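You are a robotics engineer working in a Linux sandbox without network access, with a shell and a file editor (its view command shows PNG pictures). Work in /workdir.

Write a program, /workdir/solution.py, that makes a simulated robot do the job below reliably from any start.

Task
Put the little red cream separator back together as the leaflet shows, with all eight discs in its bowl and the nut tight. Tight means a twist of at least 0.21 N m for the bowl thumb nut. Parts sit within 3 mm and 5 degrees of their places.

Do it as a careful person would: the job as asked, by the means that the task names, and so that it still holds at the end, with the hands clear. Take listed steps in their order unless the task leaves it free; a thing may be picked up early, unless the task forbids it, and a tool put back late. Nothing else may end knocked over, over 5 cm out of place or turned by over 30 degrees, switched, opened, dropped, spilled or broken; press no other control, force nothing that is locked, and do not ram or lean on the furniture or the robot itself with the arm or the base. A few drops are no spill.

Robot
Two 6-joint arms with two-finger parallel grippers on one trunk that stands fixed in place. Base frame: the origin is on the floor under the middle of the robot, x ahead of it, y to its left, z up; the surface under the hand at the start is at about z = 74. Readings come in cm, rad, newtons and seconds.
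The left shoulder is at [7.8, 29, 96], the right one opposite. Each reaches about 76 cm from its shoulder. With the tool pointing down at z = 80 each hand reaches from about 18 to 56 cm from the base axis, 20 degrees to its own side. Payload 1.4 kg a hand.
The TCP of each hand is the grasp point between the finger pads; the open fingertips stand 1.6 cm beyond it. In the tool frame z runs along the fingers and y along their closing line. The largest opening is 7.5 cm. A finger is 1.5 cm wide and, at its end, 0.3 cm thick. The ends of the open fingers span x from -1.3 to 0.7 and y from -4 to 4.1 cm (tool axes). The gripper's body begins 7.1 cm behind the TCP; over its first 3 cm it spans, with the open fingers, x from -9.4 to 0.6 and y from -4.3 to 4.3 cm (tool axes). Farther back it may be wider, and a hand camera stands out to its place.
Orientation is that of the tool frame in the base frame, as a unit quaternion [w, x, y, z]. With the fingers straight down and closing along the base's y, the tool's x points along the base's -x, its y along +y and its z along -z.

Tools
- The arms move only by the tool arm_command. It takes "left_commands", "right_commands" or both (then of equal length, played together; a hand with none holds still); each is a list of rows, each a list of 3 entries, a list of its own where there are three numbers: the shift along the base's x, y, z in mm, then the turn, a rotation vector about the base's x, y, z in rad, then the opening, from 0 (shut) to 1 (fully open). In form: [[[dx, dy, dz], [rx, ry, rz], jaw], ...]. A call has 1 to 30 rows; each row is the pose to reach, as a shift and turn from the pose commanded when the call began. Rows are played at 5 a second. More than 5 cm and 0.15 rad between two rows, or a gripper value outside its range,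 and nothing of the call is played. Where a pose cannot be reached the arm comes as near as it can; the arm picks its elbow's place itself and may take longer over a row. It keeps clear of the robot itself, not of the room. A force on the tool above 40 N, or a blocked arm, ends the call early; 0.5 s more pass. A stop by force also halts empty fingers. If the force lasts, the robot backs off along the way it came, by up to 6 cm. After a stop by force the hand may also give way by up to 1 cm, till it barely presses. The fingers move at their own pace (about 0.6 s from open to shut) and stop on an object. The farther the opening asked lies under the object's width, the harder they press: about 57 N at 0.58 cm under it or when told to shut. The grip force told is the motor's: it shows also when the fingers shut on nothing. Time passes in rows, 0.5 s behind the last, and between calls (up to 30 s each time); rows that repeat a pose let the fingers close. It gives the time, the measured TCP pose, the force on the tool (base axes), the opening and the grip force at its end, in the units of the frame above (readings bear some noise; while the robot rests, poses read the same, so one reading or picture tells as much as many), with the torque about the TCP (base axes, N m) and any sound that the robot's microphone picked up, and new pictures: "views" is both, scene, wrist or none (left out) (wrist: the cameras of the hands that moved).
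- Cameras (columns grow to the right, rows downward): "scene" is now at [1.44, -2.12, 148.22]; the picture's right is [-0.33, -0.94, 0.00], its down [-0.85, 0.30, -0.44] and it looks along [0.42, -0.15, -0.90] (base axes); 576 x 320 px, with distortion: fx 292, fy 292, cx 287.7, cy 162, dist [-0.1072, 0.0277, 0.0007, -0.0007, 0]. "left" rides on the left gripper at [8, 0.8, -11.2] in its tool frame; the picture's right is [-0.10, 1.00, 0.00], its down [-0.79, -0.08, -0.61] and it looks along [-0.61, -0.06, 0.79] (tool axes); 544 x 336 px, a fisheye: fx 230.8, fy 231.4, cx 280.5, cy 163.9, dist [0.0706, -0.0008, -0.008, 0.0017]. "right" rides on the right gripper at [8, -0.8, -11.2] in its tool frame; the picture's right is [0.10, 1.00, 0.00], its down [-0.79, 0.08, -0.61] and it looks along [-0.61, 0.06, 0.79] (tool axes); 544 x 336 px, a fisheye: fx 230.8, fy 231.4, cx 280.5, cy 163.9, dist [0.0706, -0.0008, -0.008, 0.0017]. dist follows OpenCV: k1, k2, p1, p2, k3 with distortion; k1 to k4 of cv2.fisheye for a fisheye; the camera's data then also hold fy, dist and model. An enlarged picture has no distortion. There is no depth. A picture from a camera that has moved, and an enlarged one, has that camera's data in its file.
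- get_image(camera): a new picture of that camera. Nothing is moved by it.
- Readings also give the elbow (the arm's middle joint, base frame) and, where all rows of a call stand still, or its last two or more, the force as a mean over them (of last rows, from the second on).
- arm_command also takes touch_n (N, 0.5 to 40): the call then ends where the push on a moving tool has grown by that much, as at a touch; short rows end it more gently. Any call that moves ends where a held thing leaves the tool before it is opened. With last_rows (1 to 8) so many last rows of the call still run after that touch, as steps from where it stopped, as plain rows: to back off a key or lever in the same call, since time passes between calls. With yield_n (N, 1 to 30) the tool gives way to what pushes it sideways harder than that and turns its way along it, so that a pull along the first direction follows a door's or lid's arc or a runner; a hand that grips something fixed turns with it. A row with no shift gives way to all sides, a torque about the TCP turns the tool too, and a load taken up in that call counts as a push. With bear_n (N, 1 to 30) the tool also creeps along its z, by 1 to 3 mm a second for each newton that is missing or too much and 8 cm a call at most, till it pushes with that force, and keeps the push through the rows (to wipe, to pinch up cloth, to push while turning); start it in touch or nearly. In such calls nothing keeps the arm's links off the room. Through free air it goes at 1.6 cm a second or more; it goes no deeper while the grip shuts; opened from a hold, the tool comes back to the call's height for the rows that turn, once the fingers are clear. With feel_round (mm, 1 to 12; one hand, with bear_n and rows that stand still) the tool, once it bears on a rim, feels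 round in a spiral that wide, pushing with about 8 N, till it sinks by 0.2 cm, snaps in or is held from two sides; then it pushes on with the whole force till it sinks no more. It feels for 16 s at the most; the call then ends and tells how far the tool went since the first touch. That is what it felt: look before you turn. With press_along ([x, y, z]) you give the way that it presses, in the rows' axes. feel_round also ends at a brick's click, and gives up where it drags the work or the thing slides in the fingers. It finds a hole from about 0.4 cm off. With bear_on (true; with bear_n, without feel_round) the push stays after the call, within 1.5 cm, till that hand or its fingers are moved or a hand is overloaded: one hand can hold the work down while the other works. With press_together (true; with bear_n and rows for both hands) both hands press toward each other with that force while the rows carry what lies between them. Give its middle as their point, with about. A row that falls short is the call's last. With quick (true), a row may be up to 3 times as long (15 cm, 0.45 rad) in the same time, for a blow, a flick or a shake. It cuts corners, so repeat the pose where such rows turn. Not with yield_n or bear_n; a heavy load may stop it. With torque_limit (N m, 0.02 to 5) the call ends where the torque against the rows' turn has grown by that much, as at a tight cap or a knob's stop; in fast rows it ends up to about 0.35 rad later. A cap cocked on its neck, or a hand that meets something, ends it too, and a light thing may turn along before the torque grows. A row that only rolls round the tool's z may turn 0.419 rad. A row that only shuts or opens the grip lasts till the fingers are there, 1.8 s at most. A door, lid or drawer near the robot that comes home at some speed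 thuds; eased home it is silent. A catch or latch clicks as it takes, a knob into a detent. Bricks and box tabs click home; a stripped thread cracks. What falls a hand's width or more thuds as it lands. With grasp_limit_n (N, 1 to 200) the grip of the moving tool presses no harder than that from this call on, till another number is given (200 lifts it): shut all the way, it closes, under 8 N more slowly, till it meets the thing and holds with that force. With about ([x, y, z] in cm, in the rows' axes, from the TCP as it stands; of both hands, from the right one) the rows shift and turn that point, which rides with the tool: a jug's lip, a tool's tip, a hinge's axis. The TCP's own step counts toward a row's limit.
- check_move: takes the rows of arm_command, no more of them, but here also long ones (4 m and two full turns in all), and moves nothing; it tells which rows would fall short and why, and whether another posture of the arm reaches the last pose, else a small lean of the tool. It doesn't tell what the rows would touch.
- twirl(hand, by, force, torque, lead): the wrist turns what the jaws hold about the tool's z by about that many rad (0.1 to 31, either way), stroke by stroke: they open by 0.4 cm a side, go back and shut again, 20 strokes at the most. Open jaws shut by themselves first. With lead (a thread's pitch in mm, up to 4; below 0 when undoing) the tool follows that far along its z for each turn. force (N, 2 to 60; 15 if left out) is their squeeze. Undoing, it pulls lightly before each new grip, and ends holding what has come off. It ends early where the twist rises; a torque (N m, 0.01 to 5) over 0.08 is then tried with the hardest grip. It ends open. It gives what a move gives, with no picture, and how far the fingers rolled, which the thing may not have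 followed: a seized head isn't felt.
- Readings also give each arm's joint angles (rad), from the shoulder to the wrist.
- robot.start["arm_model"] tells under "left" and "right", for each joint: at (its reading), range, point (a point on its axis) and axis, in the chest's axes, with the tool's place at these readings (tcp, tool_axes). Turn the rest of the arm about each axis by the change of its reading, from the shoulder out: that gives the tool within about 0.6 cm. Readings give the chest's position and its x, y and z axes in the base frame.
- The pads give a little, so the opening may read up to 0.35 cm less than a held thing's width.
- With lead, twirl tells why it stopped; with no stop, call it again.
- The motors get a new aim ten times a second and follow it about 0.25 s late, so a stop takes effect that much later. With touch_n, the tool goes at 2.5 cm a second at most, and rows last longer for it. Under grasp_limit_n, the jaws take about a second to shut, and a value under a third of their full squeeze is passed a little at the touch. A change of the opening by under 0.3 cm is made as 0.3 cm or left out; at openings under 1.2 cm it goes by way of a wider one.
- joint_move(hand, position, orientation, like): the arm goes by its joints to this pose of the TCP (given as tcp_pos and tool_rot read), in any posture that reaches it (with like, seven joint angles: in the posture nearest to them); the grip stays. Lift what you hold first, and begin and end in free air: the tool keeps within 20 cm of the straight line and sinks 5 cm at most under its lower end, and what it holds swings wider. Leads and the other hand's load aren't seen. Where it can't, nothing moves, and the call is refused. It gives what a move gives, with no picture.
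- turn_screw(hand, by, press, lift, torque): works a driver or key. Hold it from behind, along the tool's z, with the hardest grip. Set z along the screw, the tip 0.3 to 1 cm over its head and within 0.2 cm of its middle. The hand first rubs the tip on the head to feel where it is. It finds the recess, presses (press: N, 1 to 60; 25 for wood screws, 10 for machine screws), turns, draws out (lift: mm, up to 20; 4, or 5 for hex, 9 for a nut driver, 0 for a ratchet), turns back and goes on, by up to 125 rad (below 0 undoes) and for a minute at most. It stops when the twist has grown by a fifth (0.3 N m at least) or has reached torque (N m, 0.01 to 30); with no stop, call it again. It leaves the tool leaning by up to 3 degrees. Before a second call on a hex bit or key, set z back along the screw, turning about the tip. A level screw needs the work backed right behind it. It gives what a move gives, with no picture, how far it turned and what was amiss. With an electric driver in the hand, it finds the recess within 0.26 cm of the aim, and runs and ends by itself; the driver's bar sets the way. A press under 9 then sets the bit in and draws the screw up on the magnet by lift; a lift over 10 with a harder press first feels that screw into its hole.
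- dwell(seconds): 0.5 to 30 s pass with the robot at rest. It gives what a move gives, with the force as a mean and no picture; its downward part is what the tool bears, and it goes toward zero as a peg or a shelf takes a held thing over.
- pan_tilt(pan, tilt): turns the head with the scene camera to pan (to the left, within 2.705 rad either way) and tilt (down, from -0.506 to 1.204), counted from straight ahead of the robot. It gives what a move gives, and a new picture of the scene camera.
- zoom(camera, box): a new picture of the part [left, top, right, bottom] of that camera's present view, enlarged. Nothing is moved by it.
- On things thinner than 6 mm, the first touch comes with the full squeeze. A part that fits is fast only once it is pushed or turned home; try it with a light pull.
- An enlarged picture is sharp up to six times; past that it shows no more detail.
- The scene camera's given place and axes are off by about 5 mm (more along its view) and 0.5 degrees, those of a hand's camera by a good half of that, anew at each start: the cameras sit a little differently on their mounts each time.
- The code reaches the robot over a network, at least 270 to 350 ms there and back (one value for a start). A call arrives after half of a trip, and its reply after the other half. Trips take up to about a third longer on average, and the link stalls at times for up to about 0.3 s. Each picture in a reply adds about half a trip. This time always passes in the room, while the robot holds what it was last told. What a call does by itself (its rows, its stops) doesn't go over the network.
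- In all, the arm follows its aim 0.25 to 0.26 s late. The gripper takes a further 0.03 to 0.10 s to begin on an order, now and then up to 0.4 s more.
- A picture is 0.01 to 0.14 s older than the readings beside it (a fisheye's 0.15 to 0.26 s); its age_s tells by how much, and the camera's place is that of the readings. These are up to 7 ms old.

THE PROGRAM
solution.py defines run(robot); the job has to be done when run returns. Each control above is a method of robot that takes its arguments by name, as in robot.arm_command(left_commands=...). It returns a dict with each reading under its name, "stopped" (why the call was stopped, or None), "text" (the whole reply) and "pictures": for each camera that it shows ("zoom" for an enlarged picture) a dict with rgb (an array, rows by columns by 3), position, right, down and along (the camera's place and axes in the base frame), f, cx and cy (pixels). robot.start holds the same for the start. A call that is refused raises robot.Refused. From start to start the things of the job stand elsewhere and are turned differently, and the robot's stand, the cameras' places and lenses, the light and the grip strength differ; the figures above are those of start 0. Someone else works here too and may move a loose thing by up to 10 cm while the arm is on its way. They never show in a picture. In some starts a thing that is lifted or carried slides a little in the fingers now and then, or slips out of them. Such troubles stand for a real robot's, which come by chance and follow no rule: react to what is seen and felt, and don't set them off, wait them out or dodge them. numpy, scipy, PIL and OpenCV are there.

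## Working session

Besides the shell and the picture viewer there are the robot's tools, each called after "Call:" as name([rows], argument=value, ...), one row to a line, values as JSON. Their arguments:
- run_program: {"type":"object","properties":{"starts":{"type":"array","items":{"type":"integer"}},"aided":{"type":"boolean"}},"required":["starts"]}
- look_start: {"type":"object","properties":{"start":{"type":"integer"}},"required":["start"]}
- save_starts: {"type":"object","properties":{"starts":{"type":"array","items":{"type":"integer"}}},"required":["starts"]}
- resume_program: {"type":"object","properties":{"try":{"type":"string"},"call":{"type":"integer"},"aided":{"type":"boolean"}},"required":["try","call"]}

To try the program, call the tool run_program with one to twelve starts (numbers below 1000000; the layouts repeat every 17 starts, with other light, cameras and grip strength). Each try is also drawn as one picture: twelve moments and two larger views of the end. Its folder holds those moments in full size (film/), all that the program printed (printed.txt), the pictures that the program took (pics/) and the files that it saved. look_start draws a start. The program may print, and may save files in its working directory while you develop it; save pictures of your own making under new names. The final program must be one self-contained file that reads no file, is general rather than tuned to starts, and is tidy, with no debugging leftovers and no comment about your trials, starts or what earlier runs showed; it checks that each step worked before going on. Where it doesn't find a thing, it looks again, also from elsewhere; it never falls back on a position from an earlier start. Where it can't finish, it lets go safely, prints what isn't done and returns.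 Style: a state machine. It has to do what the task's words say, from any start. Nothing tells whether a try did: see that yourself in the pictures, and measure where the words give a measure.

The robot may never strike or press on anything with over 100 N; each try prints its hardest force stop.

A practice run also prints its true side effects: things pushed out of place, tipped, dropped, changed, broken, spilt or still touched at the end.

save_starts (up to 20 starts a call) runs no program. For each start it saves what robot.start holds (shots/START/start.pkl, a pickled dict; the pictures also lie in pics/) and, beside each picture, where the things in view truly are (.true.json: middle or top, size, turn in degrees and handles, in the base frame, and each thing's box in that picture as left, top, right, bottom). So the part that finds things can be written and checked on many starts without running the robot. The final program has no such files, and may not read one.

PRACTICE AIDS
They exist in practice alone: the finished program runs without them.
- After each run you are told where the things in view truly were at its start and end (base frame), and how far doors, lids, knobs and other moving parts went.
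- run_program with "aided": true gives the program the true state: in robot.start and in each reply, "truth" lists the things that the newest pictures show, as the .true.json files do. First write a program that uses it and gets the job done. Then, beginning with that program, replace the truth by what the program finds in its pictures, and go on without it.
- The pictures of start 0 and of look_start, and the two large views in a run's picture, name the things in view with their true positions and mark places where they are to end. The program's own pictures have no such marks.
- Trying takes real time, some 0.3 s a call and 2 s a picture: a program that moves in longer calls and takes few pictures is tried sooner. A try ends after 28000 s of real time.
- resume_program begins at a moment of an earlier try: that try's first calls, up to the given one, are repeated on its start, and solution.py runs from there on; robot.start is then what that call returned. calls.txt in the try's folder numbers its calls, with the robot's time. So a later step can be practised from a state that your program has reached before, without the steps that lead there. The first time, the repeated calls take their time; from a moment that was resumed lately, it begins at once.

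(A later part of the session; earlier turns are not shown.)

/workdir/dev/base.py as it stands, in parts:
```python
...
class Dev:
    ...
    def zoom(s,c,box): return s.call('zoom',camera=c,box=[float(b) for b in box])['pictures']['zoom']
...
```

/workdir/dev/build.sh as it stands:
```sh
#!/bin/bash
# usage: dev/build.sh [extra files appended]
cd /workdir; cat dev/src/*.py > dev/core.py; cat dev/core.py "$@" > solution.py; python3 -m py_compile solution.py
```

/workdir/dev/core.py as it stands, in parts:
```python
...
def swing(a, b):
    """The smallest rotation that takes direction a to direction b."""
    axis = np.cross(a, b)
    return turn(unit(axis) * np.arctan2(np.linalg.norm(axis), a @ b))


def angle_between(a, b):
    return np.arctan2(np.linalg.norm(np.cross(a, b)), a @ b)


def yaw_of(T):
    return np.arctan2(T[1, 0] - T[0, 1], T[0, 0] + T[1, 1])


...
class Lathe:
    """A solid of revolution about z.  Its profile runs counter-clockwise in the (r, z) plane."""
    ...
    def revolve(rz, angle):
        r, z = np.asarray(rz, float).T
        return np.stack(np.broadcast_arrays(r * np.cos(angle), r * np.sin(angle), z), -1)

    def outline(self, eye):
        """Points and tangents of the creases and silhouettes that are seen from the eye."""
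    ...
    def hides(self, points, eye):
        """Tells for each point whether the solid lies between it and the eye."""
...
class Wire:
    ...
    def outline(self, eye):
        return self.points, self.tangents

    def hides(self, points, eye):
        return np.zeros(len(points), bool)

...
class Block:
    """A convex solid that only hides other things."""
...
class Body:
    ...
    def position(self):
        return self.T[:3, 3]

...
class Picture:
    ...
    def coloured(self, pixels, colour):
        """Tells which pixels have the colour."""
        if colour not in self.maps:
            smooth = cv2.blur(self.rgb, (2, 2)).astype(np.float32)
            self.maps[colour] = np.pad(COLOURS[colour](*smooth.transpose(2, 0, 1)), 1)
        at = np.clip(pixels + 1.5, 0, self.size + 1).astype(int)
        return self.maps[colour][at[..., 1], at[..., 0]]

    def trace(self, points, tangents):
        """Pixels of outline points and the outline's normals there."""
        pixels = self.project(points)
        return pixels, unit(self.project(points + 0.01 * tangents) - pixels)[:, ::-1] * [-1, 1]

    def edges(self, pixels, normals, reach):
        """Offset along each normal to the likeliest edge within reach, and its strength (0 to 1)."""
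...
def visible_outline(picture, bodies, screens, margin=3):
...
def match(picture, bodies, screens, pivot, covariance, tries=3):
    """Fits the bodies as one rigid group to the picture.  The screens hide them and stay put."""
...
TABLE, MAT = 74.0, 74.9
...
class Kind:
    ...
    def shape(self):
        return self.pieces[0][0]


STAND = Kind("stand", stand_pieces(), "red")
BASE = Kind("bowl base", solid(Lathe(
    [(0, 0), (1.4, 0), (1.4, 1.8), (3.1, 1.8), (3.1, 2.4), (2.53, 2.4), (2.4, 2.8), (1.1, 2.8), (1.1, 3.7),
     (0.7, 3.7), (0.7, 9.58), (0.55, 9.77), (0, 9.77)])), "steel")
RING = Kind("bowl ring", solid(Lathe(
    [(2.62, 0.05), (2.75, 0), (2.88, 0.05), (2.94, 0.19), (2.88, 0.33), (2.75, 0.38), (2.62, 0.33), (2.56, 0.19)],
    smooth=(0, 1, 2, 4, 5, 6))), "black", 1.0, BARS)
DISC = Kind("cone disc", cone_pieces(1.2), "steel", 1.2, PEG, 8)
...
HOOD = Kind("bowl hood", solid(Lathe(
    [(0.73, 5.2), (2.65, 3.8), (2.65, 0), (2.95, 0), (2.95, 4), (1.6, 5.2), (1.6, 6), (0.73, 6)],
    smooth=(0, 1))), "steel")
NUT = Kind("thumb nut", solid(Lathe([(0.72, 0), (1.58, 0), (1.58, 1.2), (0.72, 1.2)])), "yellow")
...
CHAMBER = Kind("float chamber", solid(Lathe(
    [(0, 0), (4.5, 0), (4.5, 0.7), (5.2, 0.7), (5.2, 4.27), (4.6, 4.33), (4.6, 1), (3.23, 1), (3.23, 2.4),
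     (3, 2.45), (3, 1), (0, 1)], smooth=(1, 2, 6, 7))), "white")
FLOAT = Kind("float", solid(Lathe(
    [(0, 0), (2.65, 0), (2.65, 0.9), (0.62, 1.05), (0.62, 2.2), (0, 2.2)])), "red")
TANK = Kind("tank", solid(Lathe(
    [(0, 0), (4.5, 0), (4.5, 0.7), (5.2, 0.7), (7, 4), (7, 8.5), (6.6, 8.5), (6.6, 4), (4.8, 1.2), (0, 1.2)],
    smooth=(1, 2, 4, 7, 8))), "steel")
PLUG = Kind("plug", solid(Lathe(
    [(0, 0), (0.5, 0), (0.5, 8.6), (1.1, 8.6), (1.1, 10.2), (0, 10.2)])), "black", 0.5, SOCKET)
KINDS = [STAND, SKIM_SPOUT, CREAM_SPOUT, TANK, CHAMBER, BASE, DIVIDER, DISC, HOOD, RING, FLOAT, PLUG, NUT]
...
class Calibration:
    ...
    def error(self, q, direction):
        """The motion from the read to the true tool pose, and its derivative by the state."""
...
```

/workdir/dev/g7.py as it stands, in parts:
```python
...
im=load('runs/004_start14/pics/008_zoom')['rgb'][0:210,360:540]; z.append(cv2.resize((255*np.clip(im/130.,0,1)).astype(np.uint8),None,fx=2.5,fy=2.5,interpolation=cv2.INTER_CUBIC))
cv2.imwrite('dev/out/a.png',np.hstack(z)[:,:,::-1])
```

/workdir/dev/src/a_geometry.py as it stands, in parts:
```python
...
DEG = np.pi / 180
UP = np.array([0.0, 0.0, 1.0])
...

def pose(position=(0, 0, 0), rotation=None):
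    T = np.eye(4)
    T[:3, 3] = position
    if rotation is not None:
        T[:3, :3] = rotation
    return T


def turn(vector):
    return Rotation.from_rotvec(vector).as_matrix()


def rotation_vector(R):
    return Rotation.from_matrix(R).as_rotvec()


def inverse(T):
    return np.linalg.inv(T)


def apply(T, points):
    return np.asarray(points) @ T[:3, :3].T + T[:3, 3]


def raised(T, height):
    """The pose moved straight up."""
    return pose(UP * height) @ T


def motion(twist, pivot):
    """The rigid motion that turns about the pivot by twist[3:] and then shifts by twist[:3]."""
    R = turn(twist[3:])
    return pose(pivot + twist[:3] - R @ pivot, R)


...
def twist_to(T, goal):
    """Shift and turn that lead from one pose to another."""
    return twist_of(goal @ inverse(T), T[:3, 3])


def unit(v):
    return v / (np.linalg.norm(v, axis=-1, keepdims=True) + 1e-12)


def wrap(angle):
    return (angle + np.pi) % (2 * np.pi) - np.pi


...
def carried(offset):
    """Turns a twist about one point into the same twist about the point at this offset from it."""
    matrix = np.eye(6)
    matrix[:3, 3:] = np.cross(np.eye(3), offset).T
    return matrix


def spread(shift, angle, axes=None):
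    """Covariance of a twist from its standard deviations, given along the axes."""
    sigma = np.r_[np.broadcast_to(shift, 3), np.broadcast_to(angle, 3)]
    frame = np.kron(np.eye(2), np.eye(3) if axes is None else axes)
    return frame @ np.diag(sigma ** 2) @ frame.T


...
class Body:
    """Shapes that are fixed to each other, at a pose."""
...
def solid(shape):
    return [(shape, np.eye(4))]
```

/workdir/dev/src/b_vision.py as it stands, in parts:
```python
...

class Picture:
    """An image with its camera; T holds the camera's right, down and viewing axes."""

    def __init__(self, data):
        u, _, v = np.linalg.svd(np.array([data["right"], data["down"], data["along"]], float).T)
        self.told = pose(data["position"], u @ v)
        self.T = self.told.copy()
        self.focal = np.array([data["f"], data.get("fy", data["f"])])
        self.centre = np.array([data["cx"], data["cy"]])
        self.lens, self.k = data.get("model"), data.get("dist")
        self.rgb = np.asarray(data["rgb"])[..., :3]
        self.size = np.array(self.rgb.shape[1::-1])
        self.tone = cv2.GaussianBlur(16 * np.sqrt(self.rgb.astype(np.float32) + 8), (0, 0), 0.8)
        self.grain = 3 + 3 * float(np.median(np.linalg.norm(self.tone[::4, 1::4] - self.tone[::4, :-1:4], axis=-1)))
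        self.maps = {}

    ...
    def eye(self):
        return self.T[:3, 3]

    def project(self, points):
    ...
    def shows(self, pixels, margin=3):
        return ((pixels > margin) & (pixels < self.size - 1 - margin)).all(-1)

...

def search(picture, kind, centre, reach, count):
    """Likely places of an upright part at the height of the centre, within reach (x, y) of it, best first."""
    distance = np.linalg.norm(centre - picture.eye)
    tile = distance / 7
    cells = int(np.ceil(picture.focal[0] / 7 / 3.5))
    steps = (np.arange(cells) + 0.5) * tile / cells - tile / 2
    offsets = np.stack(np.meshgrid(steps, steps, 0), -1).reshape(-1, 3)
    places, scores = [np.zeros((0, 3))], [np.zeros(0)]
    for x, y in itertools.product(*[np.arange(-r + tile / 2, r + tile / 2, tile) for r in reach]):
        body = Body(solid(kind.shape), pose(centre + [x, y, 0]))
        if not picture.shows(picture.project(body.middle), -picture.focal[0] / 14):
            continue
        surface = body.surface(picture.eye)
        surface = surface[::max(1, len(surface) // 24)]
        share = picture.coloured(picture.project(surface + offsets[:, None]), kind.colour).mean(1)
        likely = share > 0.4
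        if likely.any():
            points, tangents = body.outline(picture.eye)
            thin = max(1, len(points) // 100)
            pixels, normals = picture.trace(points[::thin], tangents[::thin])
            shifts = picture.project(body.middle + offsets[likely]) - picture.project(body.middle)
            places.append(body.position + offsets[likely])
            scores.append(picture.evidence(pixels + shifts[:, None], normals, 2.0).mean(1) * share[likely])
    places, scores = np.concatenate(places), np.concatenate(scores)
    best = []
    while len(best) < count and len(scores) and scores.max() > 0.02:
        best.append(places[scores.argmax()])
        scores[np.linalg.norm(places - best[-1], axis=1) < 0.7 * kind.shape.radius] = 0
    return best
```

```bash
cd /workdir && python3 - <<'E'
p='/workdir/dev/src/b_vision.py'; s=open(p).read()
s=s.replace('''def search(picture, kind, centre, reach, count):
    """Likely places of an upright part at the height of the centre, within reach (x, y) of it, best first."""
    distance''','''def search(picture, kind, guess, reach, count):
    """Likely poses of a part, best first: the guess, shifted level by up to reach (x, y)."""
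    centre = guess[:3, 3]
    distance''')
s=s.replace("body = Body(solid(kind.shape), pose(centre + [x, y, 0]))","body = Body(solid(kind.shape), pose((x, y, 0)) @ guess)")
s=s.replace('''        best.append(places[scores.argmax()])
        scores[np.linalg.norm(places - best[-1], axis=1) < 0.7 * kind.shape.radius] = 0
''','''        place = places[scores.argmax()]
        best.append(pose(place, guess[:3, :3]))
        scores[np.linalg.norm(places - place, axis=1) < 0.7 * kind.shape.radius] = 0
''')
s=s.replace('''    def __init__(self, data):
        u, _, v = np.linalg.svd(np.array([data["right"], data["down"], data["along"]], float).T)
        self.told = pose(data["position"], u @ v)
        self.T = self.told.copy()
''','''    def __init__(self, data):
        self.T = camera_pose(data)
''')
s=s.replace('''class Picture:
''','''def camera_pose(data):
    return pose(data["position"], orthonormal([data["right"], data["down"], data["along"]]))


class Picture:
''')
s+='''

# ---------------------------------------------------------------- what is known, and how well

class Belief:
    """One Kalman filter over the errors of all its members: arms, scene camera and parts.

    A measured quantity is given as rates: for each member, its derivative by that member's error.
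    """

    def __init__(self):
        self.slots, self.covariance = {}, np.zeros((0, 0))

    def matrix(self, rates):
        matrix = np.zeros((len(next(iter(rates.values()))), len(self.covariance)))
        for member, block in rates.items():
            matrix[:, self.slots[member]] = block
        return matrix

    def uncertainty(self, rates):
        matrix = self.matrix(rates)
        return matrix @ self.covariance @ matrix.T

    def renew(self, member, noise, rates=None):
        """From now on the member's error is this quantity plus noise."""
        if member not in self.slots:
            self.slots[member] = slice(len(self.covariance), len(self.covariance) + len(noise))
            self.covariance = np.pad(self.covariance, (0, len(noise)))
        slot = self.slots[member]
        change = np.eye(len(self.covariance))
        change[slot] = self.matrix(rates) if rates else 0
        self.covariance = change @ self.covariance @ change.T
        self.covariance[slot, slot] += noise

    def loosen(self, member, noise):
        self.covariance[self.slots[member], self.slots[member]] += noise

    def update(self, rates, prior, fit):
        """Takes in a fit that was made with this prior: the quantity's uncertainty plus the fit's own noise."""
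        gain = self.covariance @ self.matrix(rates).T @ np.linalg.inv(prior)
        self.covariance -= gain @ (prior - np.linalg.inv(np.linalg.inv(prior) + fit.info)) @ gain.T
        self.covariance = (self.covariance + self.covariance.T) / 2
        step = gain @ fit.twist
        for member, slot in self.slots.items():
            member.correct(step[slot])
'''
open(p,'w').write(s)

p='/workdir/dev/src/a_geometry.py'; s=open(p).read()
s=s.replace('''def inverse(T):''','''def orthonormal(axes):
    """The rotation whose columns come nearest to the three axes."""
    u, _, v = np.linalg.svd(np.array(axes, float).T)
    return u @ v


def inverse(T):''')
s=s.replace('''def pose(position=(0, 0, 0), rotation=None):
    T = np.eye(4)
    T[:3, 3] = position
    if rotation is not None:
        T[:3, :3] = rotation
    return T
''','''def pose(position=(0, 0, 0), rotation=np.eye(3)):
    T = np.zeros(np.broadcast_shapes(np.shape(position)[:-1], np.shape(rotation)[:-2]) + (4, 4))
    T[..., :3, :3], T[..., :3, 3], T[..., 3, 3] = rotation, position, 1
    return T
''')
s=s.replace('''    return np.asarray(points) @ T[:3, :3].T + T[:3, 3]
''','''    return np.asarray(points) @ T[:3, :3].T + T[:3, 3]


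def apply_all(poses, points):
    """Each of an array of poses applied to all the points."""
    return points @ poses[:, :3, :3].transpose(0, 2, 1) + poses[:, None, :3, 3]
''')
s=s.replace('''    return pose(pivot + twist[:3] - R @ pivot, R)''','''    return pose(pivot + twist[:3] - pivot @ R.T, R)''')
s=s.replace('''def raised(T, height):
    """The pose moved straight up."""
    return pose(UP * height) @ T
''','''def raised(T, height):
    """The pose moved straight up."""
    return pose(UP * height) @ T


def spin(angle):
    return pose(rotation=turn(np.multiply.outer(angle, UP)))
''')
open(p,'w').write(s)
E
cat > dev/src/d_arm.py <<'E'

# ---------------------------------------------------------------- the arms

JOINTS = [0, 1, 3, 4, 5, 6]
DEADBAND = np.array([2.5, 4.0, 6.0, 6.0, 3.0, 4.0]) * 1e-3     # how far friction lets each joint trail
FULL_OPENING = 7.5
FAST, BRISK, SLOW = 4.0, 1.5, 0.5                              # cm per row


def tool_axes(heading, tilt):
    """Fingers down and closing level; they lean forward by tilt toward the heading."""
    angles = np.stack(np.broadcast_arrays(heading, -np.asarray(tilt)), -1)
    return Rotation.from_euler("ZY", angles).as_matrix() * [-1, 1, -1]


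class Kinematics:
    """A turret, three parallel pitch joints, a side joint and a roll joint."""

    def __init__(self, model, chest):
        self.rest = np.array(model["at"])[JOINTS]
        self.limits = np.array(model["range"])[JOINTS]
        self.points = np.array(model["point"])[JOINTS] + chest
        self.axes = unit(np.array(model["axis"])[JOINTS])
        self.tool = pose(np.array(model["tcp"]) + chest, orthonormal(model["tool_axes"]))
        turret, shoulder, elbow, pitch, side, roll = self.points
        wrist = roll + self.axes[5] * ((side - roll) @ self.axes[5])
        self.wrist = apply(inverse(self.tool), wrist)
        self.links = np.linalg.norm([elbow - shoulder, pitch - elbow, wrist - pitch], axis=1)
        self.offset = np.linalg.norm((shoulder - turret)[:2])
        self.zero, natural = self.angles(self.tool[None])[:2]
        self.signs = np.sign((natural[0] * self.axes).sum(1))

    def angles(self, T):
        """Geometric joint angles of the tool poses, their axes, and how far the elbow is stretched."""
        wrist = T[:, :3, :3] @ self.wrist + T[:, :3, 3]
        fingers = T[:, :3, 2]
        out = unit((wrist - self.points[0]) * [1, 1, 0])
        across = np.cross(UP, out)
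        pitch = np.arctan2((fingers * out).sum(1), fingers[:, 2]) % (2 * np.pi)
        link = np.sin(pitch)[:, None] * out + np.cos(pitch)[:, None] * UP
        hinge = np.cross(link, across)
        side = np.arcsin(np.clip((fingers * across).sum(1), -1, 1))
        roll = np.arctan2(-(T[:, :3, 1] * hinge).sum(1), (T[:, :3, 0] * hinge).sum(1))
        joint = wrist - self.links[2] * link
        r, z = ((joint - self.points[0]) * out).sum(1) - self.offset, joint[:, 2] - self.points[1, 2]
        upper, fore = self.links[:2]
        bend = np.arccos(np.clip((r * r + z * z - upper ** 2 - fore ** 2) / (2 * upper * fore), -1, 1))
        lift = np.arctan2(r, z) - np.arctan2(fore * np.sin(bend), upper + fore * np.cos(bend))
        angles = np.stack([np.arctan2(out[:, 1], out[:, 0]), lift, bend, pitch - lift - bend, side, roll], 1)
        axes = np.stack([np.broadcast_to(UP, out.shape), across, across, across, hinge, fingers], 1)
        return angles, axes, upper + fore - np.hypot(r, z)

    def solve(self, T):
        """Joint angles for an array of tool poses, and their least margin to a limit (rad)."""
        angles, _, slack = self.angles(T)
        q = self.rest + self.signs * (angles - self.zero)
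        q[:, 5] = wrap(q[:, 5])
        margin = np.minimum(q - self.limits[:, 0], self.limits[:, 1] - q).min(1)
        return q, np.minimum(margin, slack / 6 - 0.05)

    def forward(self, q):
        """Tool poses, joint axes and joint points for an array of joint angles."""
        D = np.tile(np.eye(4), (len(q), 1, 1))
        axes, points = [], []
        for axis, point, angle in zip(self.axes, self.points, (q - self.rest).T):
            axes.append(D[:, :3, :3] @ axis)
            points.append(D[:, :3, :3] @ point + D[:, :3, 3])
            R = turn(np.outer(angle, axis))
            D = D @ pose(point - R @ point, R)
        return D @ self.tool, np.stack(axes, 1), np.stack(points, 1)


class Calibration:
    """The difference between an arm's readings and its true pose.

    The state holds, six numbers each: joint offsets, sag under weight, gear errors, backlash,
    the error of the arm's mount, and a local error that fades as the arm moves on.
    """
    LOCAL = np.r_[[0.08] * 3, [0.2 * DEG] * 3]

    def __init__(self, kinematics, belief):
        self.kinematics, self.belief = kinematics, belief
        sigma = np.r_[np.array([1.2, 1.5, 1.5, 2, 2, 2.5]) * DEG, np.array([0, 1, 1.2, 1.5, 1, 1]) * DEG,
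                      [0.8 * DEG] * 6, [0.07 * DEG] * 6, [0.6] * 3, [1.0 * DEG] * 3, self.LOCAL]
        self.state = np.zeros(36)
        self.state[18:24] = -np.array([0.12, 0.04, 0.04, 0.04, 0, 0]) * DEG
        belief.renew(self, np.diag(sigma ** 2 + 1e-12))

    def correct(self, step):
        self.state += step

    def factors(self, q, direction):
        """What each group of joint errors is multiplied by, and the derivative of the tool's twist by the joints."""
        tool, axes, points = self.kinematics.forward(q)
        tcp = tool[:, None, :3, 3]
        masses = [(points[:, 1:3].mean(1), 1.2, 2), (points[:, 2:4].mean(1), 1.0, 3),
                  (points[:, 4], 0.5, 4), ((points[:, 5] + tcp[:, 0]) / 2, 1.0, 6)]
        load = sum(mass * (np.cross(UP, centre[:, None] - points) * axes).sum(2) * (np.arange(6) < carriers)
                   for centre, mass, carriers in masses) / 40
        factors = np.stack(np.broadcast_arrays(1.0, load, q - [0, 0.5, 1.5, 0.7, 1.57, 0], direction), 1)
        return factors, np.concatenate([np.cross(axes, tcp - points), axes], 2).transpose(0, 2, 1)

    def true_poses(self, q, direction):
        bent = q + (self.factors(q, direction)[0] * self.state[:24].reshape(4, 6)).sum(1)
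        poses = motion(self.state[24:30], self.kinematics.points[0]) @ self.kinematics.forward(bent)[0]
        return motion(self.state[30:], poses[:, :3, 3]) @ poses

    def rates(self, q, direction):
        """Derivative of the tool's twist by the state."""
        (factors,), (jacobian,) = self.factors(q[None], direction)
        lever = self.kinematics.forward(q[None])[0][0, :3, 3] - self.kinematics.points[0]
        return np.hstack([jacobian * factor for factor in factors] + [carried(lever), np.eye(6)])

    def travel(self, distance):
        keep = np.r_[np.ones(30), np.full(6, np.exp(-distance / 15))]
        self.state *= keep
        self.belief.renew(self, np.diag((1 - keep ** 2) * np.r_[np.zeros(30), self.LOCAL ** 2]), {self: np.diag(keep)})


class Arm:
    """Moves one arm through true poses and keeps track of what it was told and where it is."""

    def __init__(self, robot, side, belief):
        self.robot, self.side = robot, side
        self.kinematics = Kinematics(robot.start["arm_model"][side], np.array(robot.start["chest position"]))
        self.calibration = Calibration(self.kinematics, belief)
        self.turret = self.kinematics.points[0]
        self.direction = np.zeros(6)
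        self.q = None
        self.take_readings(robot.start)
        self.commanded = self.read.copy()
        self.jaw = 1.0
        self.lens = robot.start["pictures"][side]
        self.mount = inverse(self.read) @ camera_pose(self.lens)

    def take_readings(self, reply):
        w, x, y, z = reply[self.side + "_tool_rot"]
        read = pose(reply[self.side + "_tcp_pos"], Rotation.from_quat([x, y, z, w]).as_matrix())
        q = self.kinematics.solve(read[None])[0][0]
        if self.q is not None:
            self.direction = np.clip(self.direction + (q - self.q) / 0.003, -1, 1)
            change = twist_to(self.read, read)
            self.calibration.travel(np.linalg.norm(change[:3]) + 15 * np.linalg.norm(change[3:]))
        self.read, self.q, self.reply = read, q, reply
        self.width = reply[self.side + "_width"]
        self.force = np.array(reply[self.side + "_force"])

    @property
    def tool(self):
        """The true pose of the tool, as far as it is known."""
        return self.calibration.true_poses(self.q[None], self.direction)[0]

    @property
    def camera(self):
        return self.tool @ self.mount

    def camera_rates(self, pivot):
        rates = carried(pivot - self.tool[:3, 3]) @ self.calibration.rates(self.q, self.direction)
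        return {self.calibration: rates}

    def look(self, points, margin=12):
        """An enlarged picture of the hand camera that just holds the points."""
        whole = Picture({**self.lens, "rgb": self.lens["rgb"][:8, :8]})
        whole.T = self.camera
        height, width = self.lens["rgb"].shape[:2]
        pixels = whole.project(points).clip(0, [width, height])
        half = np.clip(np.ptp(pixels, axis=0).max() / 2 + margin, 50, height / 2 - 1)
        middle = np.clip((pixels.min(0) + pixels.max(0)) / 2, half, [width - half, height - half])
        reply = self.robot.zoom(camera=self.side, box=np.r_[middle - half, middle + half].tolist())
        return self.adopt(reply["pictures"]["zoom"])

    def look_round(self):
        return self.adopt(self.robot.get_image(camera=self.side)["pictures"][self.side])

    def adopt(self, data):
        picture = Picture(data)
        picture.T, picture.source = self.camera, self
        return picture

    def joints_for(self, goals, before=None):
        """The joint readings at which the tool truly has these poses, and their margins to the limits."""
        q, margin = self.kinematics.solve(goals)
        for _ in range(3):
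            direction = 0.0 if before is None else np.clip(self.direction + (q - before) / 0.003, -1, 1)
            read = self.kinematics.forward(q)[0] @ inverse(self.calibration.true_poses(q, direction)) @ goals
            q, margin = self.kinematics.solve(read)
        return q, margin

    def leg(self, start, goal, straight):
        """Joint angles along a straight line or along the joints' own arcs."""
        limits = self.kinematics.limits + [0.02, -0.02]
        end = np.clip(self.joints_for(goal[None], start)[0][0], *limits.T)
        end[2] = max(end[2], self.kinematics.rest[2] + self.kinematics.signs[2] * (0.2 - self.kinematics.zero[0, 2]))
        first, last = self.kinematics.forward(np.array([start, end]))[0]
        twist = twist_to(first, last)
        count = 2 + int(np.linalg.norm(twist[:3]) + 20 * np.abs(end - start).max())
        shares = np.arange(1, count + 1)[:, None] / count
        if not straight:
            return start + shares * (end - start)
        line = np.array([motion(twist * share, first[:3, 3]) @ first for share in shares])
        return np.clip(self.kinematics.solve(line)[0], *limits.T)

    def path(self, legs):
        """Joint angles along legs of (goal, straight, cm per row), and the pace between them."""
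        path, pace = [self.q], []
        for goal, straight, speed in legs:
            q = self.leg(path[-1], goal, straight)
            path.extend(q)
            pace.extend([speed] * len(q))
        return np.array(path), np.array(pace)

    def rows(self, legs):
        """Commanded poses, one a row, that start and end gently and lead each joint by its friction."""
        path, pace = self.path(legs)
        poses = self.kinematics.forward(path)[0]
        shifts = np.linalg.norm(np.diff(poses[:, :3, 3], axis=0), axis=1)
        turns = np.linalg.norm(rotation_vector(poses[1:, :3, :3] @ poses[:-1, :3, :3].transpose(0, 2, 1)), axis=1)
        lengths = np.maximum(shifts, 34 * turns) + 1e-6
        remaining = np.cumsum(lengths[::-1])[::-1] - lengths / 2
        covered = np.cumsum(lengths) - lengths / 2
        pace = np.minimum(pace, np.minimum(0.35 + np.sqrt(1.6 * remaining), 1.2 + np.sqrt(3 * covered)))
        time = np.r_[0, np.cumsum(lengths / pace)]
        count = int(np.ceil(time[-1]))
        moments = np.arange(1, count + 1) * time[-1] / count
        joints = np.stack([np.interp(moments, time, column) for column in path.T], 1)
        lag = self.kinematics.solve(self.commanded[None])[0][0] - self.q
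        before, aims = self.q, []
        for q in joints:
            share = np.clip(np.abs(q - before) / 0.002, 0, 1)
            lag = lag + share * (np.sign(q - before) * DEADBAND - lag)
            aims.append(q + lag)
            before = q
        return list(self.kinematics.forward(np.array(aims))[0])

    def play(self, poses, opening=None, **options):
        """Sends commanded poses.  Returns why the arm stopped early, or None."""
        if opening is not None:
            self.jaw = float(np.clip(opening / FULL_OPENING, 0, 1))
        for first in range(0, len(poses), 30):
            twists = [twist_to(self.commanded, T) for T in poses[first:first + 30]]
            rows = [[(10 * twist[:3]).tolist(), twist[3:].tolist(), self.jaw] for twist in twists]
            self.take_readings(self.robot.arm_command(**{self.side + "_commands": rows}, **options))
            self.commanded = poses[first + len(rows) - 1]
            stopped = self.reply["stopped"] or ("out of reach" if "out of reach" in self.reply["text"] else None)
            if stopped:
                self.commanded = self.read.copy()
                return stopped
        return None

    def move(self, legs, opening=None, free=True, **options):
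        """Follows the legs.  In free air, what friction can't explain is taken as a standing offset."""
        stopped = self.play(self.rows(legs), opening, **options)
        if free and not stopped:
            lag = self.kinematics.solve(self.commanded[None])[0][0] - self.q
            self.commanded = self.kinematics.forward((self.q + np.clip(lag, -1.3 * DEADBAND, 1.3 * DEADBAND))[None])[0][0]
        return stopped

    def settle(self, goal, tolerance=0.08, tries=2):
        """Corrects the pose by the readings until it is within the tolerance."""
        for _ in range(tries):
            miss = twist_to(self.tool, goal)
            if np.linalg.norm(miss[:3]) < tolerance and np.linalg.norm(miss[3:]) < 1 * DEG:
                break
            self.move([(goal, True, SLOW)])

    def set_opening(self, opening, rows=1, **options):
        return self.play([self.commanded] * rows, opening, **options)

    def parked(self):
        """A pose at the robot's side, out of the scene camera's view of the table."""
        heading = (40 if self.side == "left" else -78) * DEG
        return pose(self.turret * [1, 1, 0] + [26 * np.cos(heading), 26 * np.sin(heading), 104],
                    tool_axes(heading, 22 * DEG))


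class Head:
    """The scene camera."""

    def __init__(self, robot, belief):
        self.robot, self.belief = robot, belief
        self.view = self.camera = None

    def correct(self, step):
        self.camera = motion(step, self.camera[:3, 3]) @ self.camera

    def camera_rates(self, pivot):
        return {self: carried(pivot - self.camera[:3, 3])}

    def aim(self, pan, tilt):
        self.view = Picture(self.robot.pan_tilt(pan=pan, tilt=tilt)["pictures"]["scene"])
        self.view.source, self.camera = self, self.view.T
        self.belief.renew(self, spread([0.5, 0.5, 0.8], 0.5 * DEG, self.camera[:3, :3]))
        return self.view

    def look(self, point, width):
        """An enlarged picture that spans this width at the point.  The head turns if it has to."""
        self.view.T = self.camera
        if not self.view.shows(self.view.project(point), 25):
            way = point - self.camera[:3, 3]
            self.aim(0.7 * np.arctan2(way[1], way[0]), 1.0)
        span = self.view.focal[0] * width / np.linalg.norm(point - self.camera[:3, 3])
        half = self.view.size * span / self.view.size[0] / 2
        middle = np.clip(self.view.project(point), half, self.view.size - half)
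        reply = self.robot.zoom(camera="scene", box=np.r_[middle - half, middle + half].tolist())
        picture = Picture(reply["pictures"]["zoom"])
        picture.T, picture.source = self.camera, self
        return picture
E
python3 - <<'E'
import sys; sys.path.insert(0,'dev')
import os; os.system('dev/build.sh')
from core import *
import pickle
st=pickle.load(open('shots/0/start.pkl','rb'))
class R: start=st
b=Belief()
for side in('left','right'):
    a=Arm(R,side,b); k=a.kinematics; print(k.signs,k.zero,k.rest,a.joints_for(a.parked()[None]),len(a.rows([(a.parked(),False,FAST)])),k.forward(a.joints_for(a.parked()[None])[0])[2].round(0))
print(st['pictures']['left'].keys())
E
```

```text
[-1.  1.  1.  1.  1. -1.] [[-0.49641488  0.19554465  1.31020306  1.63192318 -0.00515544  2.64736764]] [0.49655 0.19565 1.5502  1.3919  1.56573 0.49428] (array([[-6.98241522e-01, -2.05748854e-01,  1.77320863e+00,
         1.19023956e+00,  1.57079368e+00, -1.72121818e-04]]), array([0.34565044])) 11 [[[  6.  30.  92.]
  [  8.  31.  96.]
  [  3.  28. 122.]
  [ 22.  44. 128.]
  [ 27.  48. 123.]
  [ 25.  46. 118.]]]
[ 1.  1.  1.  1. -1.  1.] [[ 0.74594212  0.2477094   1.24720719  1.64457287 -0.00465467 -2.39935538]] [0.74578 0.24749 1.48737 1.40464 1.57551 0.74211] (array([[-1.36119864e+00, -2.05970009e-01,  1.77313947e+00,
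         1.19046131e+00,  1.57097532e+00,  1.69705528e-04]]), array([0.34542869])) 18 [[[  6. -30.  92.]
  [  6. -32.  96.]
  [  5. -27. 122.]
  [ 10. -51. 128.]
  [ 12. -57. 123.]
  [ 11. -55. 118.]]]
dict_keys(['position', 'right', 'down', 'along', 'f', 'cx', 'cy', 'fy', 'dist', 'model', 'age_s', 'rgb'])
```

```bash
cd /workdir && python3 - <<'E'
p='/workdir/dev/src/d_arm.py'; s=open(p).read()
s=s.replace('''        end[2] = max(end[2], self.kinematics.rest[2] + self.kinematics.signs[2] * (0.2 - self.kinematics.zero[0, 2]))
''','')
s=s.replace('''        self.signs = np.sign((natural[0] * self.axes).sum(1))
''','''        self.signs = np.sign((natural[0] * self.axes).sum(1))
        self.limits[2, 0] = self.rest[2] - self.zero[0, 2] + 0.15      # keeps the elbow a little bent
''')
open(p,'w').write(s)
E
cat > dev/src/e_world.py <<'E'

# ---------------------------------------------------------------- the things on the table

GOOD_FIT = 0.42     # share of an outline that has to lie on edges


class Part(Body):
    """A part with its estimated pose."""

    def __init__(self, kind, T):
        super().__init__(kind.pieces, T)
        self.kind = kind
        self.in_holder = kind.holder is not None
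        self.seated = False

    def correct(self, step):
        self.T = motion(step, self.position) @ self.T

    def rates(self, pivot):
        return {self: carried(pivot - self.position)}


class World:
    """Where the parts are, kept up to date from pictures."""

    def __init__(self, robot):
        self.belief = Belief()
        self.head = Head(robot, self.belief)
        self.arms = [Arm(robot, side, self.belief) for side in ("left", "right")]
        self.parts, self.fixtures = [], []

    def of_kind(self, kind):
        return [part for part in self.parts if part.kind is kind]

    @property
    def stand(self):
        return self.of_kind(STAND)[0]

    def holder_of(self, part):
        return Body(part.kind.holder, pose(part.position - UP * part.kind.rest))

    def bodies(self, without=()):
        holders = [self.holder_of(part) for part in self.parts if part.in_holder]
        return [body for body in self.parts + holders + self.fixtures if body not in without]

    def screens(self, picture, subjects):
        """What may hide the subjects in the picture."""
        def cone(body):
            way = body.middle - picture.eye
            size = 12 if len(body.pieces) > 1 else np.linalg.norm(body.middle - body.position + [body.pieces[0][0].radius, 0, 0])
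            return way, size / np.linalg.norm(way)

        cones = [cone(subject) for subject in subjects]
        screens = [body for body in self.bodies(subjects) for way, size in [cone(body)]
                   if any(angle_between(way, other) < size + other_size for other, other_size in cones)]
        if isinstance(picture.source, Arm):
            screens.append(gripper_body(picture.source.tool, picture.source.width))
        return screens

    def seen_rates(self, picture, part, pivot):
        """How errors make the part seem displaced in the picture."""
        rates = {member: -block for member, block in picture.source.camera_rates(pivot).items()}
        return {**rates, **(part.rates(pivot) if part else {})}

    @staticmethod
    def fit_noise(picture, pivot):
        way = pivot - picture.eye
        distance = np.linalg.norm(way)
        return spread(np.array([0.001, 0.001, 0.003]) * distance, 0.3 * DEG, swing(UP, way))

    def take_in(self, picture, rates, prior, fit):
        self.belief.update(rates, prior, fit)
        picture.T = picture.source.camera

    def observe(self, picture, part, others=(), tries=2):
        """Fits a part to the picture and learns from it if the fit is good."""
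        pivot = part.middle
        rates = self.seen_rates(picture, part, pivot)
        prior = self.belief.uncertainty(rates) + self.fit_noise(picture, pivot)
        fit = match(picture, [part], self.screens(picture, [part]) + list(others), pivot, prior, tries)
        if fit.support > GOOD_FIT:
            self.take_in(picture, rates, prior, fit)
        return fit

    def in_view(self, picture, count):
        """The parts that show best in the picture."""
        parts = [part for part in self.parts if picture.shows(picture.project(part.middle), 15)
                 and (part.middle - picture.eye) @ picture.T[:3, 2] > 3]
        parts.sort(key=lambda part: np.linalg.norm(part.middle - picture.eye) / np.sqrt(part.kind.shape.radius))
        return parts[:count]

    def locate_camera(self, picture):
        """Finds a camera's pose from all the parts that it shows.  Returns whether that worked."""
        parts = self.in_view(picture, 9)
        if not parts:
            return False
        pivot = np.mean([part.middle for part in parts], 0)
        rates = self.seen_rates(picture, None, pivot)
        noise = spread(0.3, 0.7 * DEG)
        prior = self.belief.uncertainty({**rates, **self.stand.rates(pivot)}) + noise
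        fit = match(picture, parts, self.screens(picture, parts), pivot, prior, tries=6)
        if fit.support < 0.3:
            return False
        self.take_in(picture, {**rates, **self.stand.rates(pivot)}, prior, fit)
        return sum(self.observe(picture, part, tries=1).support > GOOD_FIT for part in parts[:6]) >= 2

    # ------------------------------------------------------------ finding parts

    @staticmethod
    def resting_spread(part, leaning):
        turns = 3 * DEG if len(part.pieces) > 1 else 0.01 * DEG
        if leaning:
            return spread([0.5, 0.5, 0.35], [7 * DEG, 7 * DEG, turns])
        return spread([0.5, 0.5, 0.1 if part.kind is BASE else 0.03], [0.3 * DEG, 0.3 * DEG, turns])

    @staticmethod
    def turned_right(picture, kind, T):
        """The pose, turned so that a spout's tube or the stand's label lies where the picture has it."""
        if len(kind.pieces) == 1:
            return T
        angles = np.arange(-180, 180, 2) * DEG
        if kind is STAND:
            angles, colour = np.arange(120, 241) * DEG, "red"
            points = Lathe.revolve((5.45, 4), np.linspace(-30, 30, 31) * DEG)
        else:
            colour = kind.colour
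            points = np.array([(x, y, 2.5 - x / 9) for x in np.arange(6, 11.1, 0.5) for y in (-0.5, 0, 0.5)])
        poses = T @ spin(angles)
        places = apply_all(poses, points)
        shown = picture.coloured(picture.project(places), colour) != (kind is STAND)
        hidden = Body(solid(kind.shape), T).hides(places.reshape(-1, 3), picture.eye).reshape(shown.shape)
        scores = np.where(hidden, 0.4, shown).mean(1)
        return poses[np.convolve(np.pad(scores, 3, "wrap"), np.ones(7), "valid").argmax()]

    def sightings(self, picture, kind, centre, reach, leaning):
        """Parts of a kind that the picture seems to show round the centre, each with its support."""
        level = centre * [1, 1, 0] + UP * (MAT + (0 if leaning else kind.rest))
        guesses = [pose(level)]
        if leaning:
            guesses += [raised(pose(level, turn(13 * DEG * Lathe.revolve((1, 0), angle))), -0.2)
                        for angle in np.arange(6) * 60 * DEG]
        found = []
        for guess in guesses:
            for T in search(picture, kind, guess, reach, 1 if leaning else kind.count + 1):
                part = Part(kind, self.turned_right(picture, kind, T))
                part.in_holder &= not leaning
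                screens = self.screens(picture, [part]) + ([self.holder_of(part)] if part.in_holder else [])
                screens = [body for body in screens if getattr(body, "kind", None) is not kind]
                prior = self.resting_spread(part, leaning) + self.fit_noise(picture, part.middle)
                fit = match(picture, [part], screens, part.middle, prior, tries=int(leaning))
                shown = fit.count / len(part.outline(picture.eye)[0])
                if fit.support > GOOD_FIT and shown > 0.45:
                    part.T = motion(fit.twist, part.middle) @ part.T
                    found.append((fit.support - 0.1 * (1 - shown), part, picture, leaning))
        return found

    def missing(self):
        return [kind for kind in KINDS if len(self.of_kind(kind)) < kind.count]

    def admit(self, sightings):
        """Takes the best sightings of missing parts whose places are free into the map."""
        for _, part, picture, leaning in sorted(sightings, key=lambda sighting: -sighting[0]):
            radius = part.kind.shape.radius
            free = all(np.linalg.norm((other.position - part.position)[:2]) > 0.75 * (other.kind.shape.radius + radius)
                       for other in self.parts)
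            if free and part.kind in self.missing():
                picture.T = picture.source.camera
                if not leaning:
                    part.T = pose((*part.position[:2], MAT + part.kind.rest)) @ spin(yaw_of(part.T))
                self.parts.append(part)
                self.belief.renew(part, self.resting_spread(part, leaning))
                self.observe(picture, part, tries=1)

    def find_in(self, pictures, centre, reach):
        """Looks for all missing parts: first upright, then leaning."""
        for leaning in (False, True):
            self.admit([sighting for kind in self.missing() for picture in pictures
                        for sighting in self.sightings(picture, kind, centre, reach, leaning)])
        return not self.missing()
E
cat >> dev/src/c_parts.py <<'E'


# ---------------------------------------------------------------- the gripper, in the tool frame

FINGER = np.array([(0.4, 0, 1.64), (-0.6, 0, 1.4), (0.35, 0.35, 1.64), (-0.6, 0.35, 1.4), (0.4, 0.86, -0.8),
                   (0.7, 0, -7.1), (0.7, 2.2, -7.1), (-5, 0, -7.1), (-5, 2.2, -7.1)])     # y: outward from its pad
PALM = np.array(list(itertools.product((-9.4, 0.8), (-6, 6), (-7.1, -17))))


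def gripper_body(tool, width):
    fingers = [Block((FINGER + [0, width / 2, 0]) * [1, side, 1], 0.1) for side in (-1, 1)]
    return Body([(shape, np.eye(4)) for shape in fingers + [Block(PALM)]], tool)
E
cat > dev/x1.py <<'E'

import pickle, time
np.set_printoptions(precision=2,suppress=True,linewidth=170)
def dump(p): return dict(rgb=p.rgb,T=p.T.copy(),f=p.focal,c=p.centre,lens=p.lens,k=p.k)
def run(robot):
    w=World(robot); out={'pics':[],'start':robot.start}; L,R=w.arms
    def keep(n,p,a=None): out['pics'].append((n,dump(p),None if a is None else dict(tool=a.tool,read=a.read,width=a.width,mount=a.mount,side=a.side,q=a.q,dir=a.direction)))
    for a in w.arms: print(a.move([(a.parked(),False,FAST)]),twist_to(a.tool,a.parked()))
    v=w.head.aim(-0.15,1.0); keep('scene',v)
    S=search(v,STAND,pose((45,-10,MAT)),(30,40),1)[0][:3,3]
    Z=[w.head.look(S+[-2,dy,2],54) for dy in(0,28,-32)]
    t=time.process_time(); ok=w.find_in(Z,S,(28,56)); print('found',ok,[k.name for k in w.missing()],time.process_time()-t)
    for z in Z: keep('survey',z)
    S=w.stand.position
    def at(a,p,dh,tilt):
        h=np.arctan2(*(p-a.turret)[1::-1])+dh*DEG; return pose(p,tool_axes(h,tilt*DEG))
    def visit(a,part,back,z,dh,tilt,size):
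        p=part.position*[1,1,0]+UP*z; p=p-back*unit((p-a.turret)*[1,1,0]); g=at(a,p,dh,tilt)
        r=a.move([(g,False,FAST)]); miss=twist_to(a.tool,g); T0=a.tool
        pic=a.look_round(); ok=w.locate_camera(pic); d=twist_to(T0,a.tool)
        pic=a.look(part.middle+size*np.vstack([np.eye(3),-np.eye(3)])); f=w.observe(pic,part); keep(part.kind.name,pic,a)
        print(a.side,part.kind.name,r,'miss',miss[:3],'loc',ok,d[:3],d[3:]/DEG,'fit %.2f'%f.support)
    P=lambda k:w.of_kind(k)[0]
    for a in w.arms:
        a.move([(at(a,S*[1,1,0]+[-10,12 if a is L else -15,99],0,15),False,FAST)])
        for o in (7.5,4,1):
            a.set_opening(o,2); keep('fingers',a.look(np.array([apply(a.tool,[0,y,z]) for y in(-4.5,4.5) for z in (-3,2)])),a)
        a.set_opening(7.5)
        if a is L:
            visit(a,P(DISC),3,95,0,10,4); visit(a,P(BASE),6,90,0,30,6); visit(a,P(RING),1,86,0,10,4); visit(a,P(HOOD),4,87,0,25,5); visit(a,P(NUT),2,84,0,10,3)
            a.move([(raised(a.tool,12),True,FAST)])
            for dh,t in((0,0),(80,0),(-60,10),(0,70)):
                g=at(a,np.array([30,10,98+t/4]),dh,t); a.move([(g,False,FAST)]); keep('gripper',w.head.look(apply(g,[0,0,-7]),40),a)
            a.move([(a.parked(),False,FAST)])
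        else:
            visit(a,P(STAND),5,95,0,10,8); visit(a,P(FLOAT),2,88,30,10,4); visit(a,P(FLOAT),3,88,-30,25,4); visit(a,P(PLUG),6,89,0,40,7)
            visit(a,P(TANK),0,95,0,10,9); visit(a,P(TANK),8,92,40,30,9); visit(a,P(TANK),-3,97,-30,5,9); visit(a,P(CHAMBER),0,92,0,0,7);visit(a,P(CHAMBER),4,88,30,25,7)
    out['parts']=[(p.kind.name,p.T) for p in w.parts]; out['truth']=robot.start.get('truth')
    pickle.dump(out,open('data.pkl','wb'))
E
cat > dev/t3.py <<'E'
import sys,pickle,time; sys.path.insert(0,'dev')
from core import *
np.set_printoptions(precision=2,suppress=True,linewidth=170)
for st in sys.argv[1:]:
    d=pickle.load(open(f'runs/007_start{st}/data.pkl','rb'))
    class R:
        start=d['start']
        def pan_tilt(**k): return {'pictures':{'scene':d['scene']}}
    w=World(R); v=w.head.aim(0,0); Z=[Picture(z) for z in d['z'][:3]]
    for z in Z: z.source=w.head
    S=search(v,STAND,pose((45,-10,MAT)),(30,40),1)[0][:3,3]
    t=time.time(); print(w.find_in(Z,S,(28,56)),[k.name for k in w.missing()],time.time()-t)
    for p in w.parts:
        T=[x for x in d['truth'] if x['name'].endswith(p.kind.name) and np.linalg.norm(np.array(x['centre'])-p.middle)<5]
        print(p.kind.name,p.position-w.stand.position,'tilt %.0f'%(angle_between(p.axis,UP)/DEG),'%.1f'%(yaw_of(p.T)/DEG) if len(p.pieces)>1 else '',(p.middle-T[0]['centre']).round(1) if T else '')
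E
dev/build.sh; python3 dev/t3.py 2 10
```

```text
False ['bowl hood'] 18.538681745529175
cream spout [ -0.73 -15.02   0.  ] tilt 0 -90.4 [ 0.4  2.6 -0. ]
skim milk spout [-12.77 -14.84   0.  ] tilt 0 -90.5 [ 0.4  2.7 -0. ]
dividing disc [ 1.48 21.51  1.2 ] tilt 0  [ 0.7 -0.5  0. ]
cone disc [-13.84  13.73   1.2 ] tilt 0  [ 0.6 -0.3 -0. ]
cone disc [-6.1  29.63  1.2 ] tilt 0  [ 0.8 -0.3 -0. ]
cone disc [-5.98 37.64  1.2 ] tilt 0  [ 0.9 -0.3  0. ]
cone disc [-13.74  21.73   1.2 ] tilt 0  [ 0.7 -0.3 -0. ]
cone disc [-6.22 21.62  1.2 ] tilt 0  [ 0.7 -0.3 -0. ]
float chamber [-15.35 -39.2    0.  ] tilt 0  [ 0.1 -0.4  0.1]
stand [0. 0. 0.] tilt 0 177.1 [ 0.6 -0.5 -0. ]
bowl ring [ 9.22 21.58  1.  ] tilt 0  [ 0.7 -0.4 -0. ]
cone disc [-13.5   37.74   1.2 ] tilt 0  [ 0.9 -0.3 -0. ]
cone disc [-13.62  29.74   1.2 ] tilt 0  [ 0.7 -0.3 -0. ]
cone disc [-6.33 13.62  1.2 ] tilt 0  [ 0.6 -0.4 -0. ]
float [  9.9  -13.25   0.  ] tilt 0  
bowl base [ 8.83 12.9   0.  ] tilt 0  [ 0.8 -0.6 -0.2]
thumb nut [ 3.07 38.52  0.  ] tilt 0  
plug [  8.74 -22.13   0.5 ] tilt 0  
tank [  3.89 -36.55   0.  ] tilt 0  
False ['float chamber', 'cone disc'] 24.40004062652588
cream spout [ -0.41 -15.     0.  ] tilt 0 -89.2 [ 0.1  3.4 -0. ]
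skim milk spout [-12.44 -15.08   0.  ] tilt 0 -89.4 [ 0.1  3.3 -0. ]
cone disc [-6.7  29.51  1.2 ] tilt 0  [-0.1  0.3 -0. ]
cone disc [-6.66 21.49  1.2 ] tilt 0  [-0.1  0.3 -0. ]
stand [0. 0. 0.] tilt 0 177.9 [ 0.1  0.3 -0. ]
cone disc [-6.75 37.51  1.2 ] tilt 0  [-0.2  0.3 -0. ]
dividing disc [ 1.04 21.54  1.2 ] tilt 0  [-0.1  0.4  0. ]
cone disc [-6.6  13.49  1.2 ] tilt 0  [-0.   0.3 -0. ]
cone disc [-14.22  29.45   1.2 ] tilt 0  [-0.2  0.3 -0. ]
cone disc [-14.17  21.45   1.2 ] tilt 0  [-0.1  0.3  0. ]
cone disc [-14.13  13.44   1.2 ] tilt 0  [-0.1  0.3  0. ]
bowl hood [ 5.9  30.89  0.  ] tilt 0  [-0.1  0.4 -0. ]
bowl base [ 8.53 13.08  0.  ] tilt 0  [ 0.1  0.4 -0.2]
bowl ring [ 9.03 21.62  1.  ] tilt 0  [ 0.1  0.5 -0. ]
float [ 10.18 -13.     0.  ] tilt 0  
thumb nut [-1.1  35.43  0.  ] tilt 0  
plug [  9.27 -21.8    0.5 ] tilt 0  
tank [  4.69 -36.43   0.  ] tilt 0  
```

```bash
cd /workdir && cat > dev/draw.py <<'E'
from core import *
def overlay(pic,bodies,screens=(),k=2,crop=None,gamma=.8):
    im=cv2.resize((255*(pic.rgb/255.)**gamma).astype(np.uint8),None,fx=k,fy=k,interpolation=cv2.INTER_CUBIC)
    P,T=visible_outline(pic,list(bodies),list(screens))
    if len(P):
        u,n=pic.trace(P,T); off,s=pic.edges(u,n,2)
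        for (x,y),o,w in zip((u+.5)*k-.5,off,s):
            im[int(round(y)):int(round(y))+1+(k>2),int(round(x)):int(round(x))+1+(k>2)]=(0,255,0) if w*np.exp(-.5*(o/.9)**2)>.4 else (255,0,255)
    if crop is not None:
        c=(pic.project(crop[0])*k).astype(int); h=crop[1]//2; im=np.pad(im,((h,h),(h,h),(0,0)))[c[1]:c[1]+2*h,c[0]:c[0]+2*h]
    return im
def save(ims,cols=3,name='dev/out/a.png'):
    h=max(i.shape[0] for i in ims); w=max(i.shape[1] for i in ims)
    ims=[np.pad(i,((0,h-i.shape[0]),(0,w-i.shape[1]),(0,0))) for i in ims]; ims+=[ims[0]*0]*(-len(ims)%cols)
    cv2.imwrite(name,np.vstack([np.hstack(ims[i:i+cols]) for i in range(0,len(ims),cols)])[:,:,::-1])
def undump(d):
    p=Picture(dict(rgb=d['rgb'],position=d['T'][:3,3],right=d['T'][:3,0],down=d['T'][:3,1],along=d['T'][:3,2],f=d['f'][0],fy=d['f'][1],cx=d['c'][0],cy=d['c'][1],model=d['lens'],dist=d['k'])); p.source=None; return p
E
cat > dev/t4.py <<'E'
import sys,pickle,time; sys.path.insert(0,'dev')
from draw import *
np.set_printoptions(precision=2,suppress=True,linewidth=170)
ims=[]
for st,kind,zi in((2,HOOD,0),(10,CHAMBER,2),(11,TANK,2)):
    d=pickle.load(open(f'runs/007_start{st}/data.pkl','rb')); z=Picture(d['z'][zi]); z.source=None
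    T=[x for x in d['truth'] if x['name']==kind.name]; c=np.array(T[0]['centre'] if T else [51,-39.5,79]); print(T[:1])
    best=[]
    for a in [None]+list(np.arange(6)*60*DEG):
        g=pose((c[0],c[1],MAT)) if a is None else raised(pose((c[0],c[1],MAT),turn(13*DEG*Lathe.revolve((1,0),a))),-.2)
        for T in search(z,kind,g,(8,8),1):
            p=Part(kind,T); t=time.time(); f=match(z,[p],[],p.middle,World.resting_spread(p,True)+World.fit_noise(z,p.middle),1); p.T=motion(f.twist,p.middle)@p.T
            print(a,'%.2f'%f.support,p.middle-c,p.axis,'%.2f'%(time.time()-t)); best.append((f.support,p))
    p=max(best,key=lambda b:b[0])[1]; ims.append(overlay(z,[p],k=3 if kind is HOOD else 2,crop=(c,380)))
save(ims)
E
python3 dev/t4.py
```

```text
[{'name': 'bowl hood', 'centre': [60.1, 21.4, 77.7], 'size': [5.9, 5.9, 6.0], 'yaw': -163.0, 'tilt': 18, 'foot_top_z': [73.8, 81.7]}]
None 0.10 [-3.27 -1.75  0.24] [ 0.03 -0.02  1.  ] 0.04
0.0 0.09 [-6.17 -7.81 -0.08] [-0.03 -0.17  0.99] 0.06
1.0471975511965976 0.10 [-7.12 -5.54 -0.18] [ 0.19 -0.08  0.98] 0.04
2.0943951023931953 0.12 [-6.43  6.9  -0.1 ] [0.2  0.14 0.97] 0.04
3.141592653589793 0.07 [-6.36  6.97 -0.01] [0.04 0.22 0.97] 0.04
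4.1887902047863905 0.09 [-6.64  6.87 -0.03] [-0.15  0.15  0.98] 0.06
5.235987755982989 0.14 [-7.12 -5.53 -0.04] [-0.25 -0.12  0.96] 0.05
[{'name': 'float chamber', 'centre': [29.6, -61.4, 76.8], 'size': [10.4, 10.4, 4.3], 'yaw': -59.0, 'tilt': 10, 'foot_top_z': [73.5, 80.1]}]
None 0.33 [0.16 0.67 0.37] [ 0.01 -0.17  0.98] 0.12
0.0 0.33 [0.27 0.47 0.1 ] [ 0.01 -0.18  0.98] 0.08
1.0471975511965976 0.14 [18.78  6.83 -0.08] [ 0.24 -0.12  0.96] 0.05
2.0943951023931953 0.15 [20.92  5.02  0.16] [0.1  0.03 0.99] 0.06
3.141592653589793 0.16 [-1.19  2.63  0.01] [0.05 0.11 0.99] 0.08
4.1887902047863905 0.32 [ 0.38  0.29 -0.11] [ 0.   -0.17  0.99] 0.08
5.235987755982989 0.33 [0.26 0.5  0.13] [ 0.   -0.18  0.98] 0.09
[]
None 0.53 [ 2.65 -0.19  0.37] [-0.01  0.    1.  ] 0.10
0.0 0.50 [ 2.81 -0.33  0.13] [-0.01  0.    1.  ] 0.09
1.0471975511965976 0.46 [ 3.16 -0.48 -0.15] [0.01 0.02 1.  ] 0.10
2.0943951023931953 0.51 [ 2.88 -0.38  0.02] [-0.01  0.06  1.  ] 0.10
3.141592653589793 0.51 [ 2.79 -0.31  0.17] [-0.01  0.01  1.  ] 0.08
4.1887902047863905 0.46 [ 3.22 -0.83 -0.01] [-0.05  0.02  1.  ] 0.05
5.235987755982989 0.49 [ 3.41 -0.17 -0.05] [-0.06 -0.03  1.  ] 0.07
```

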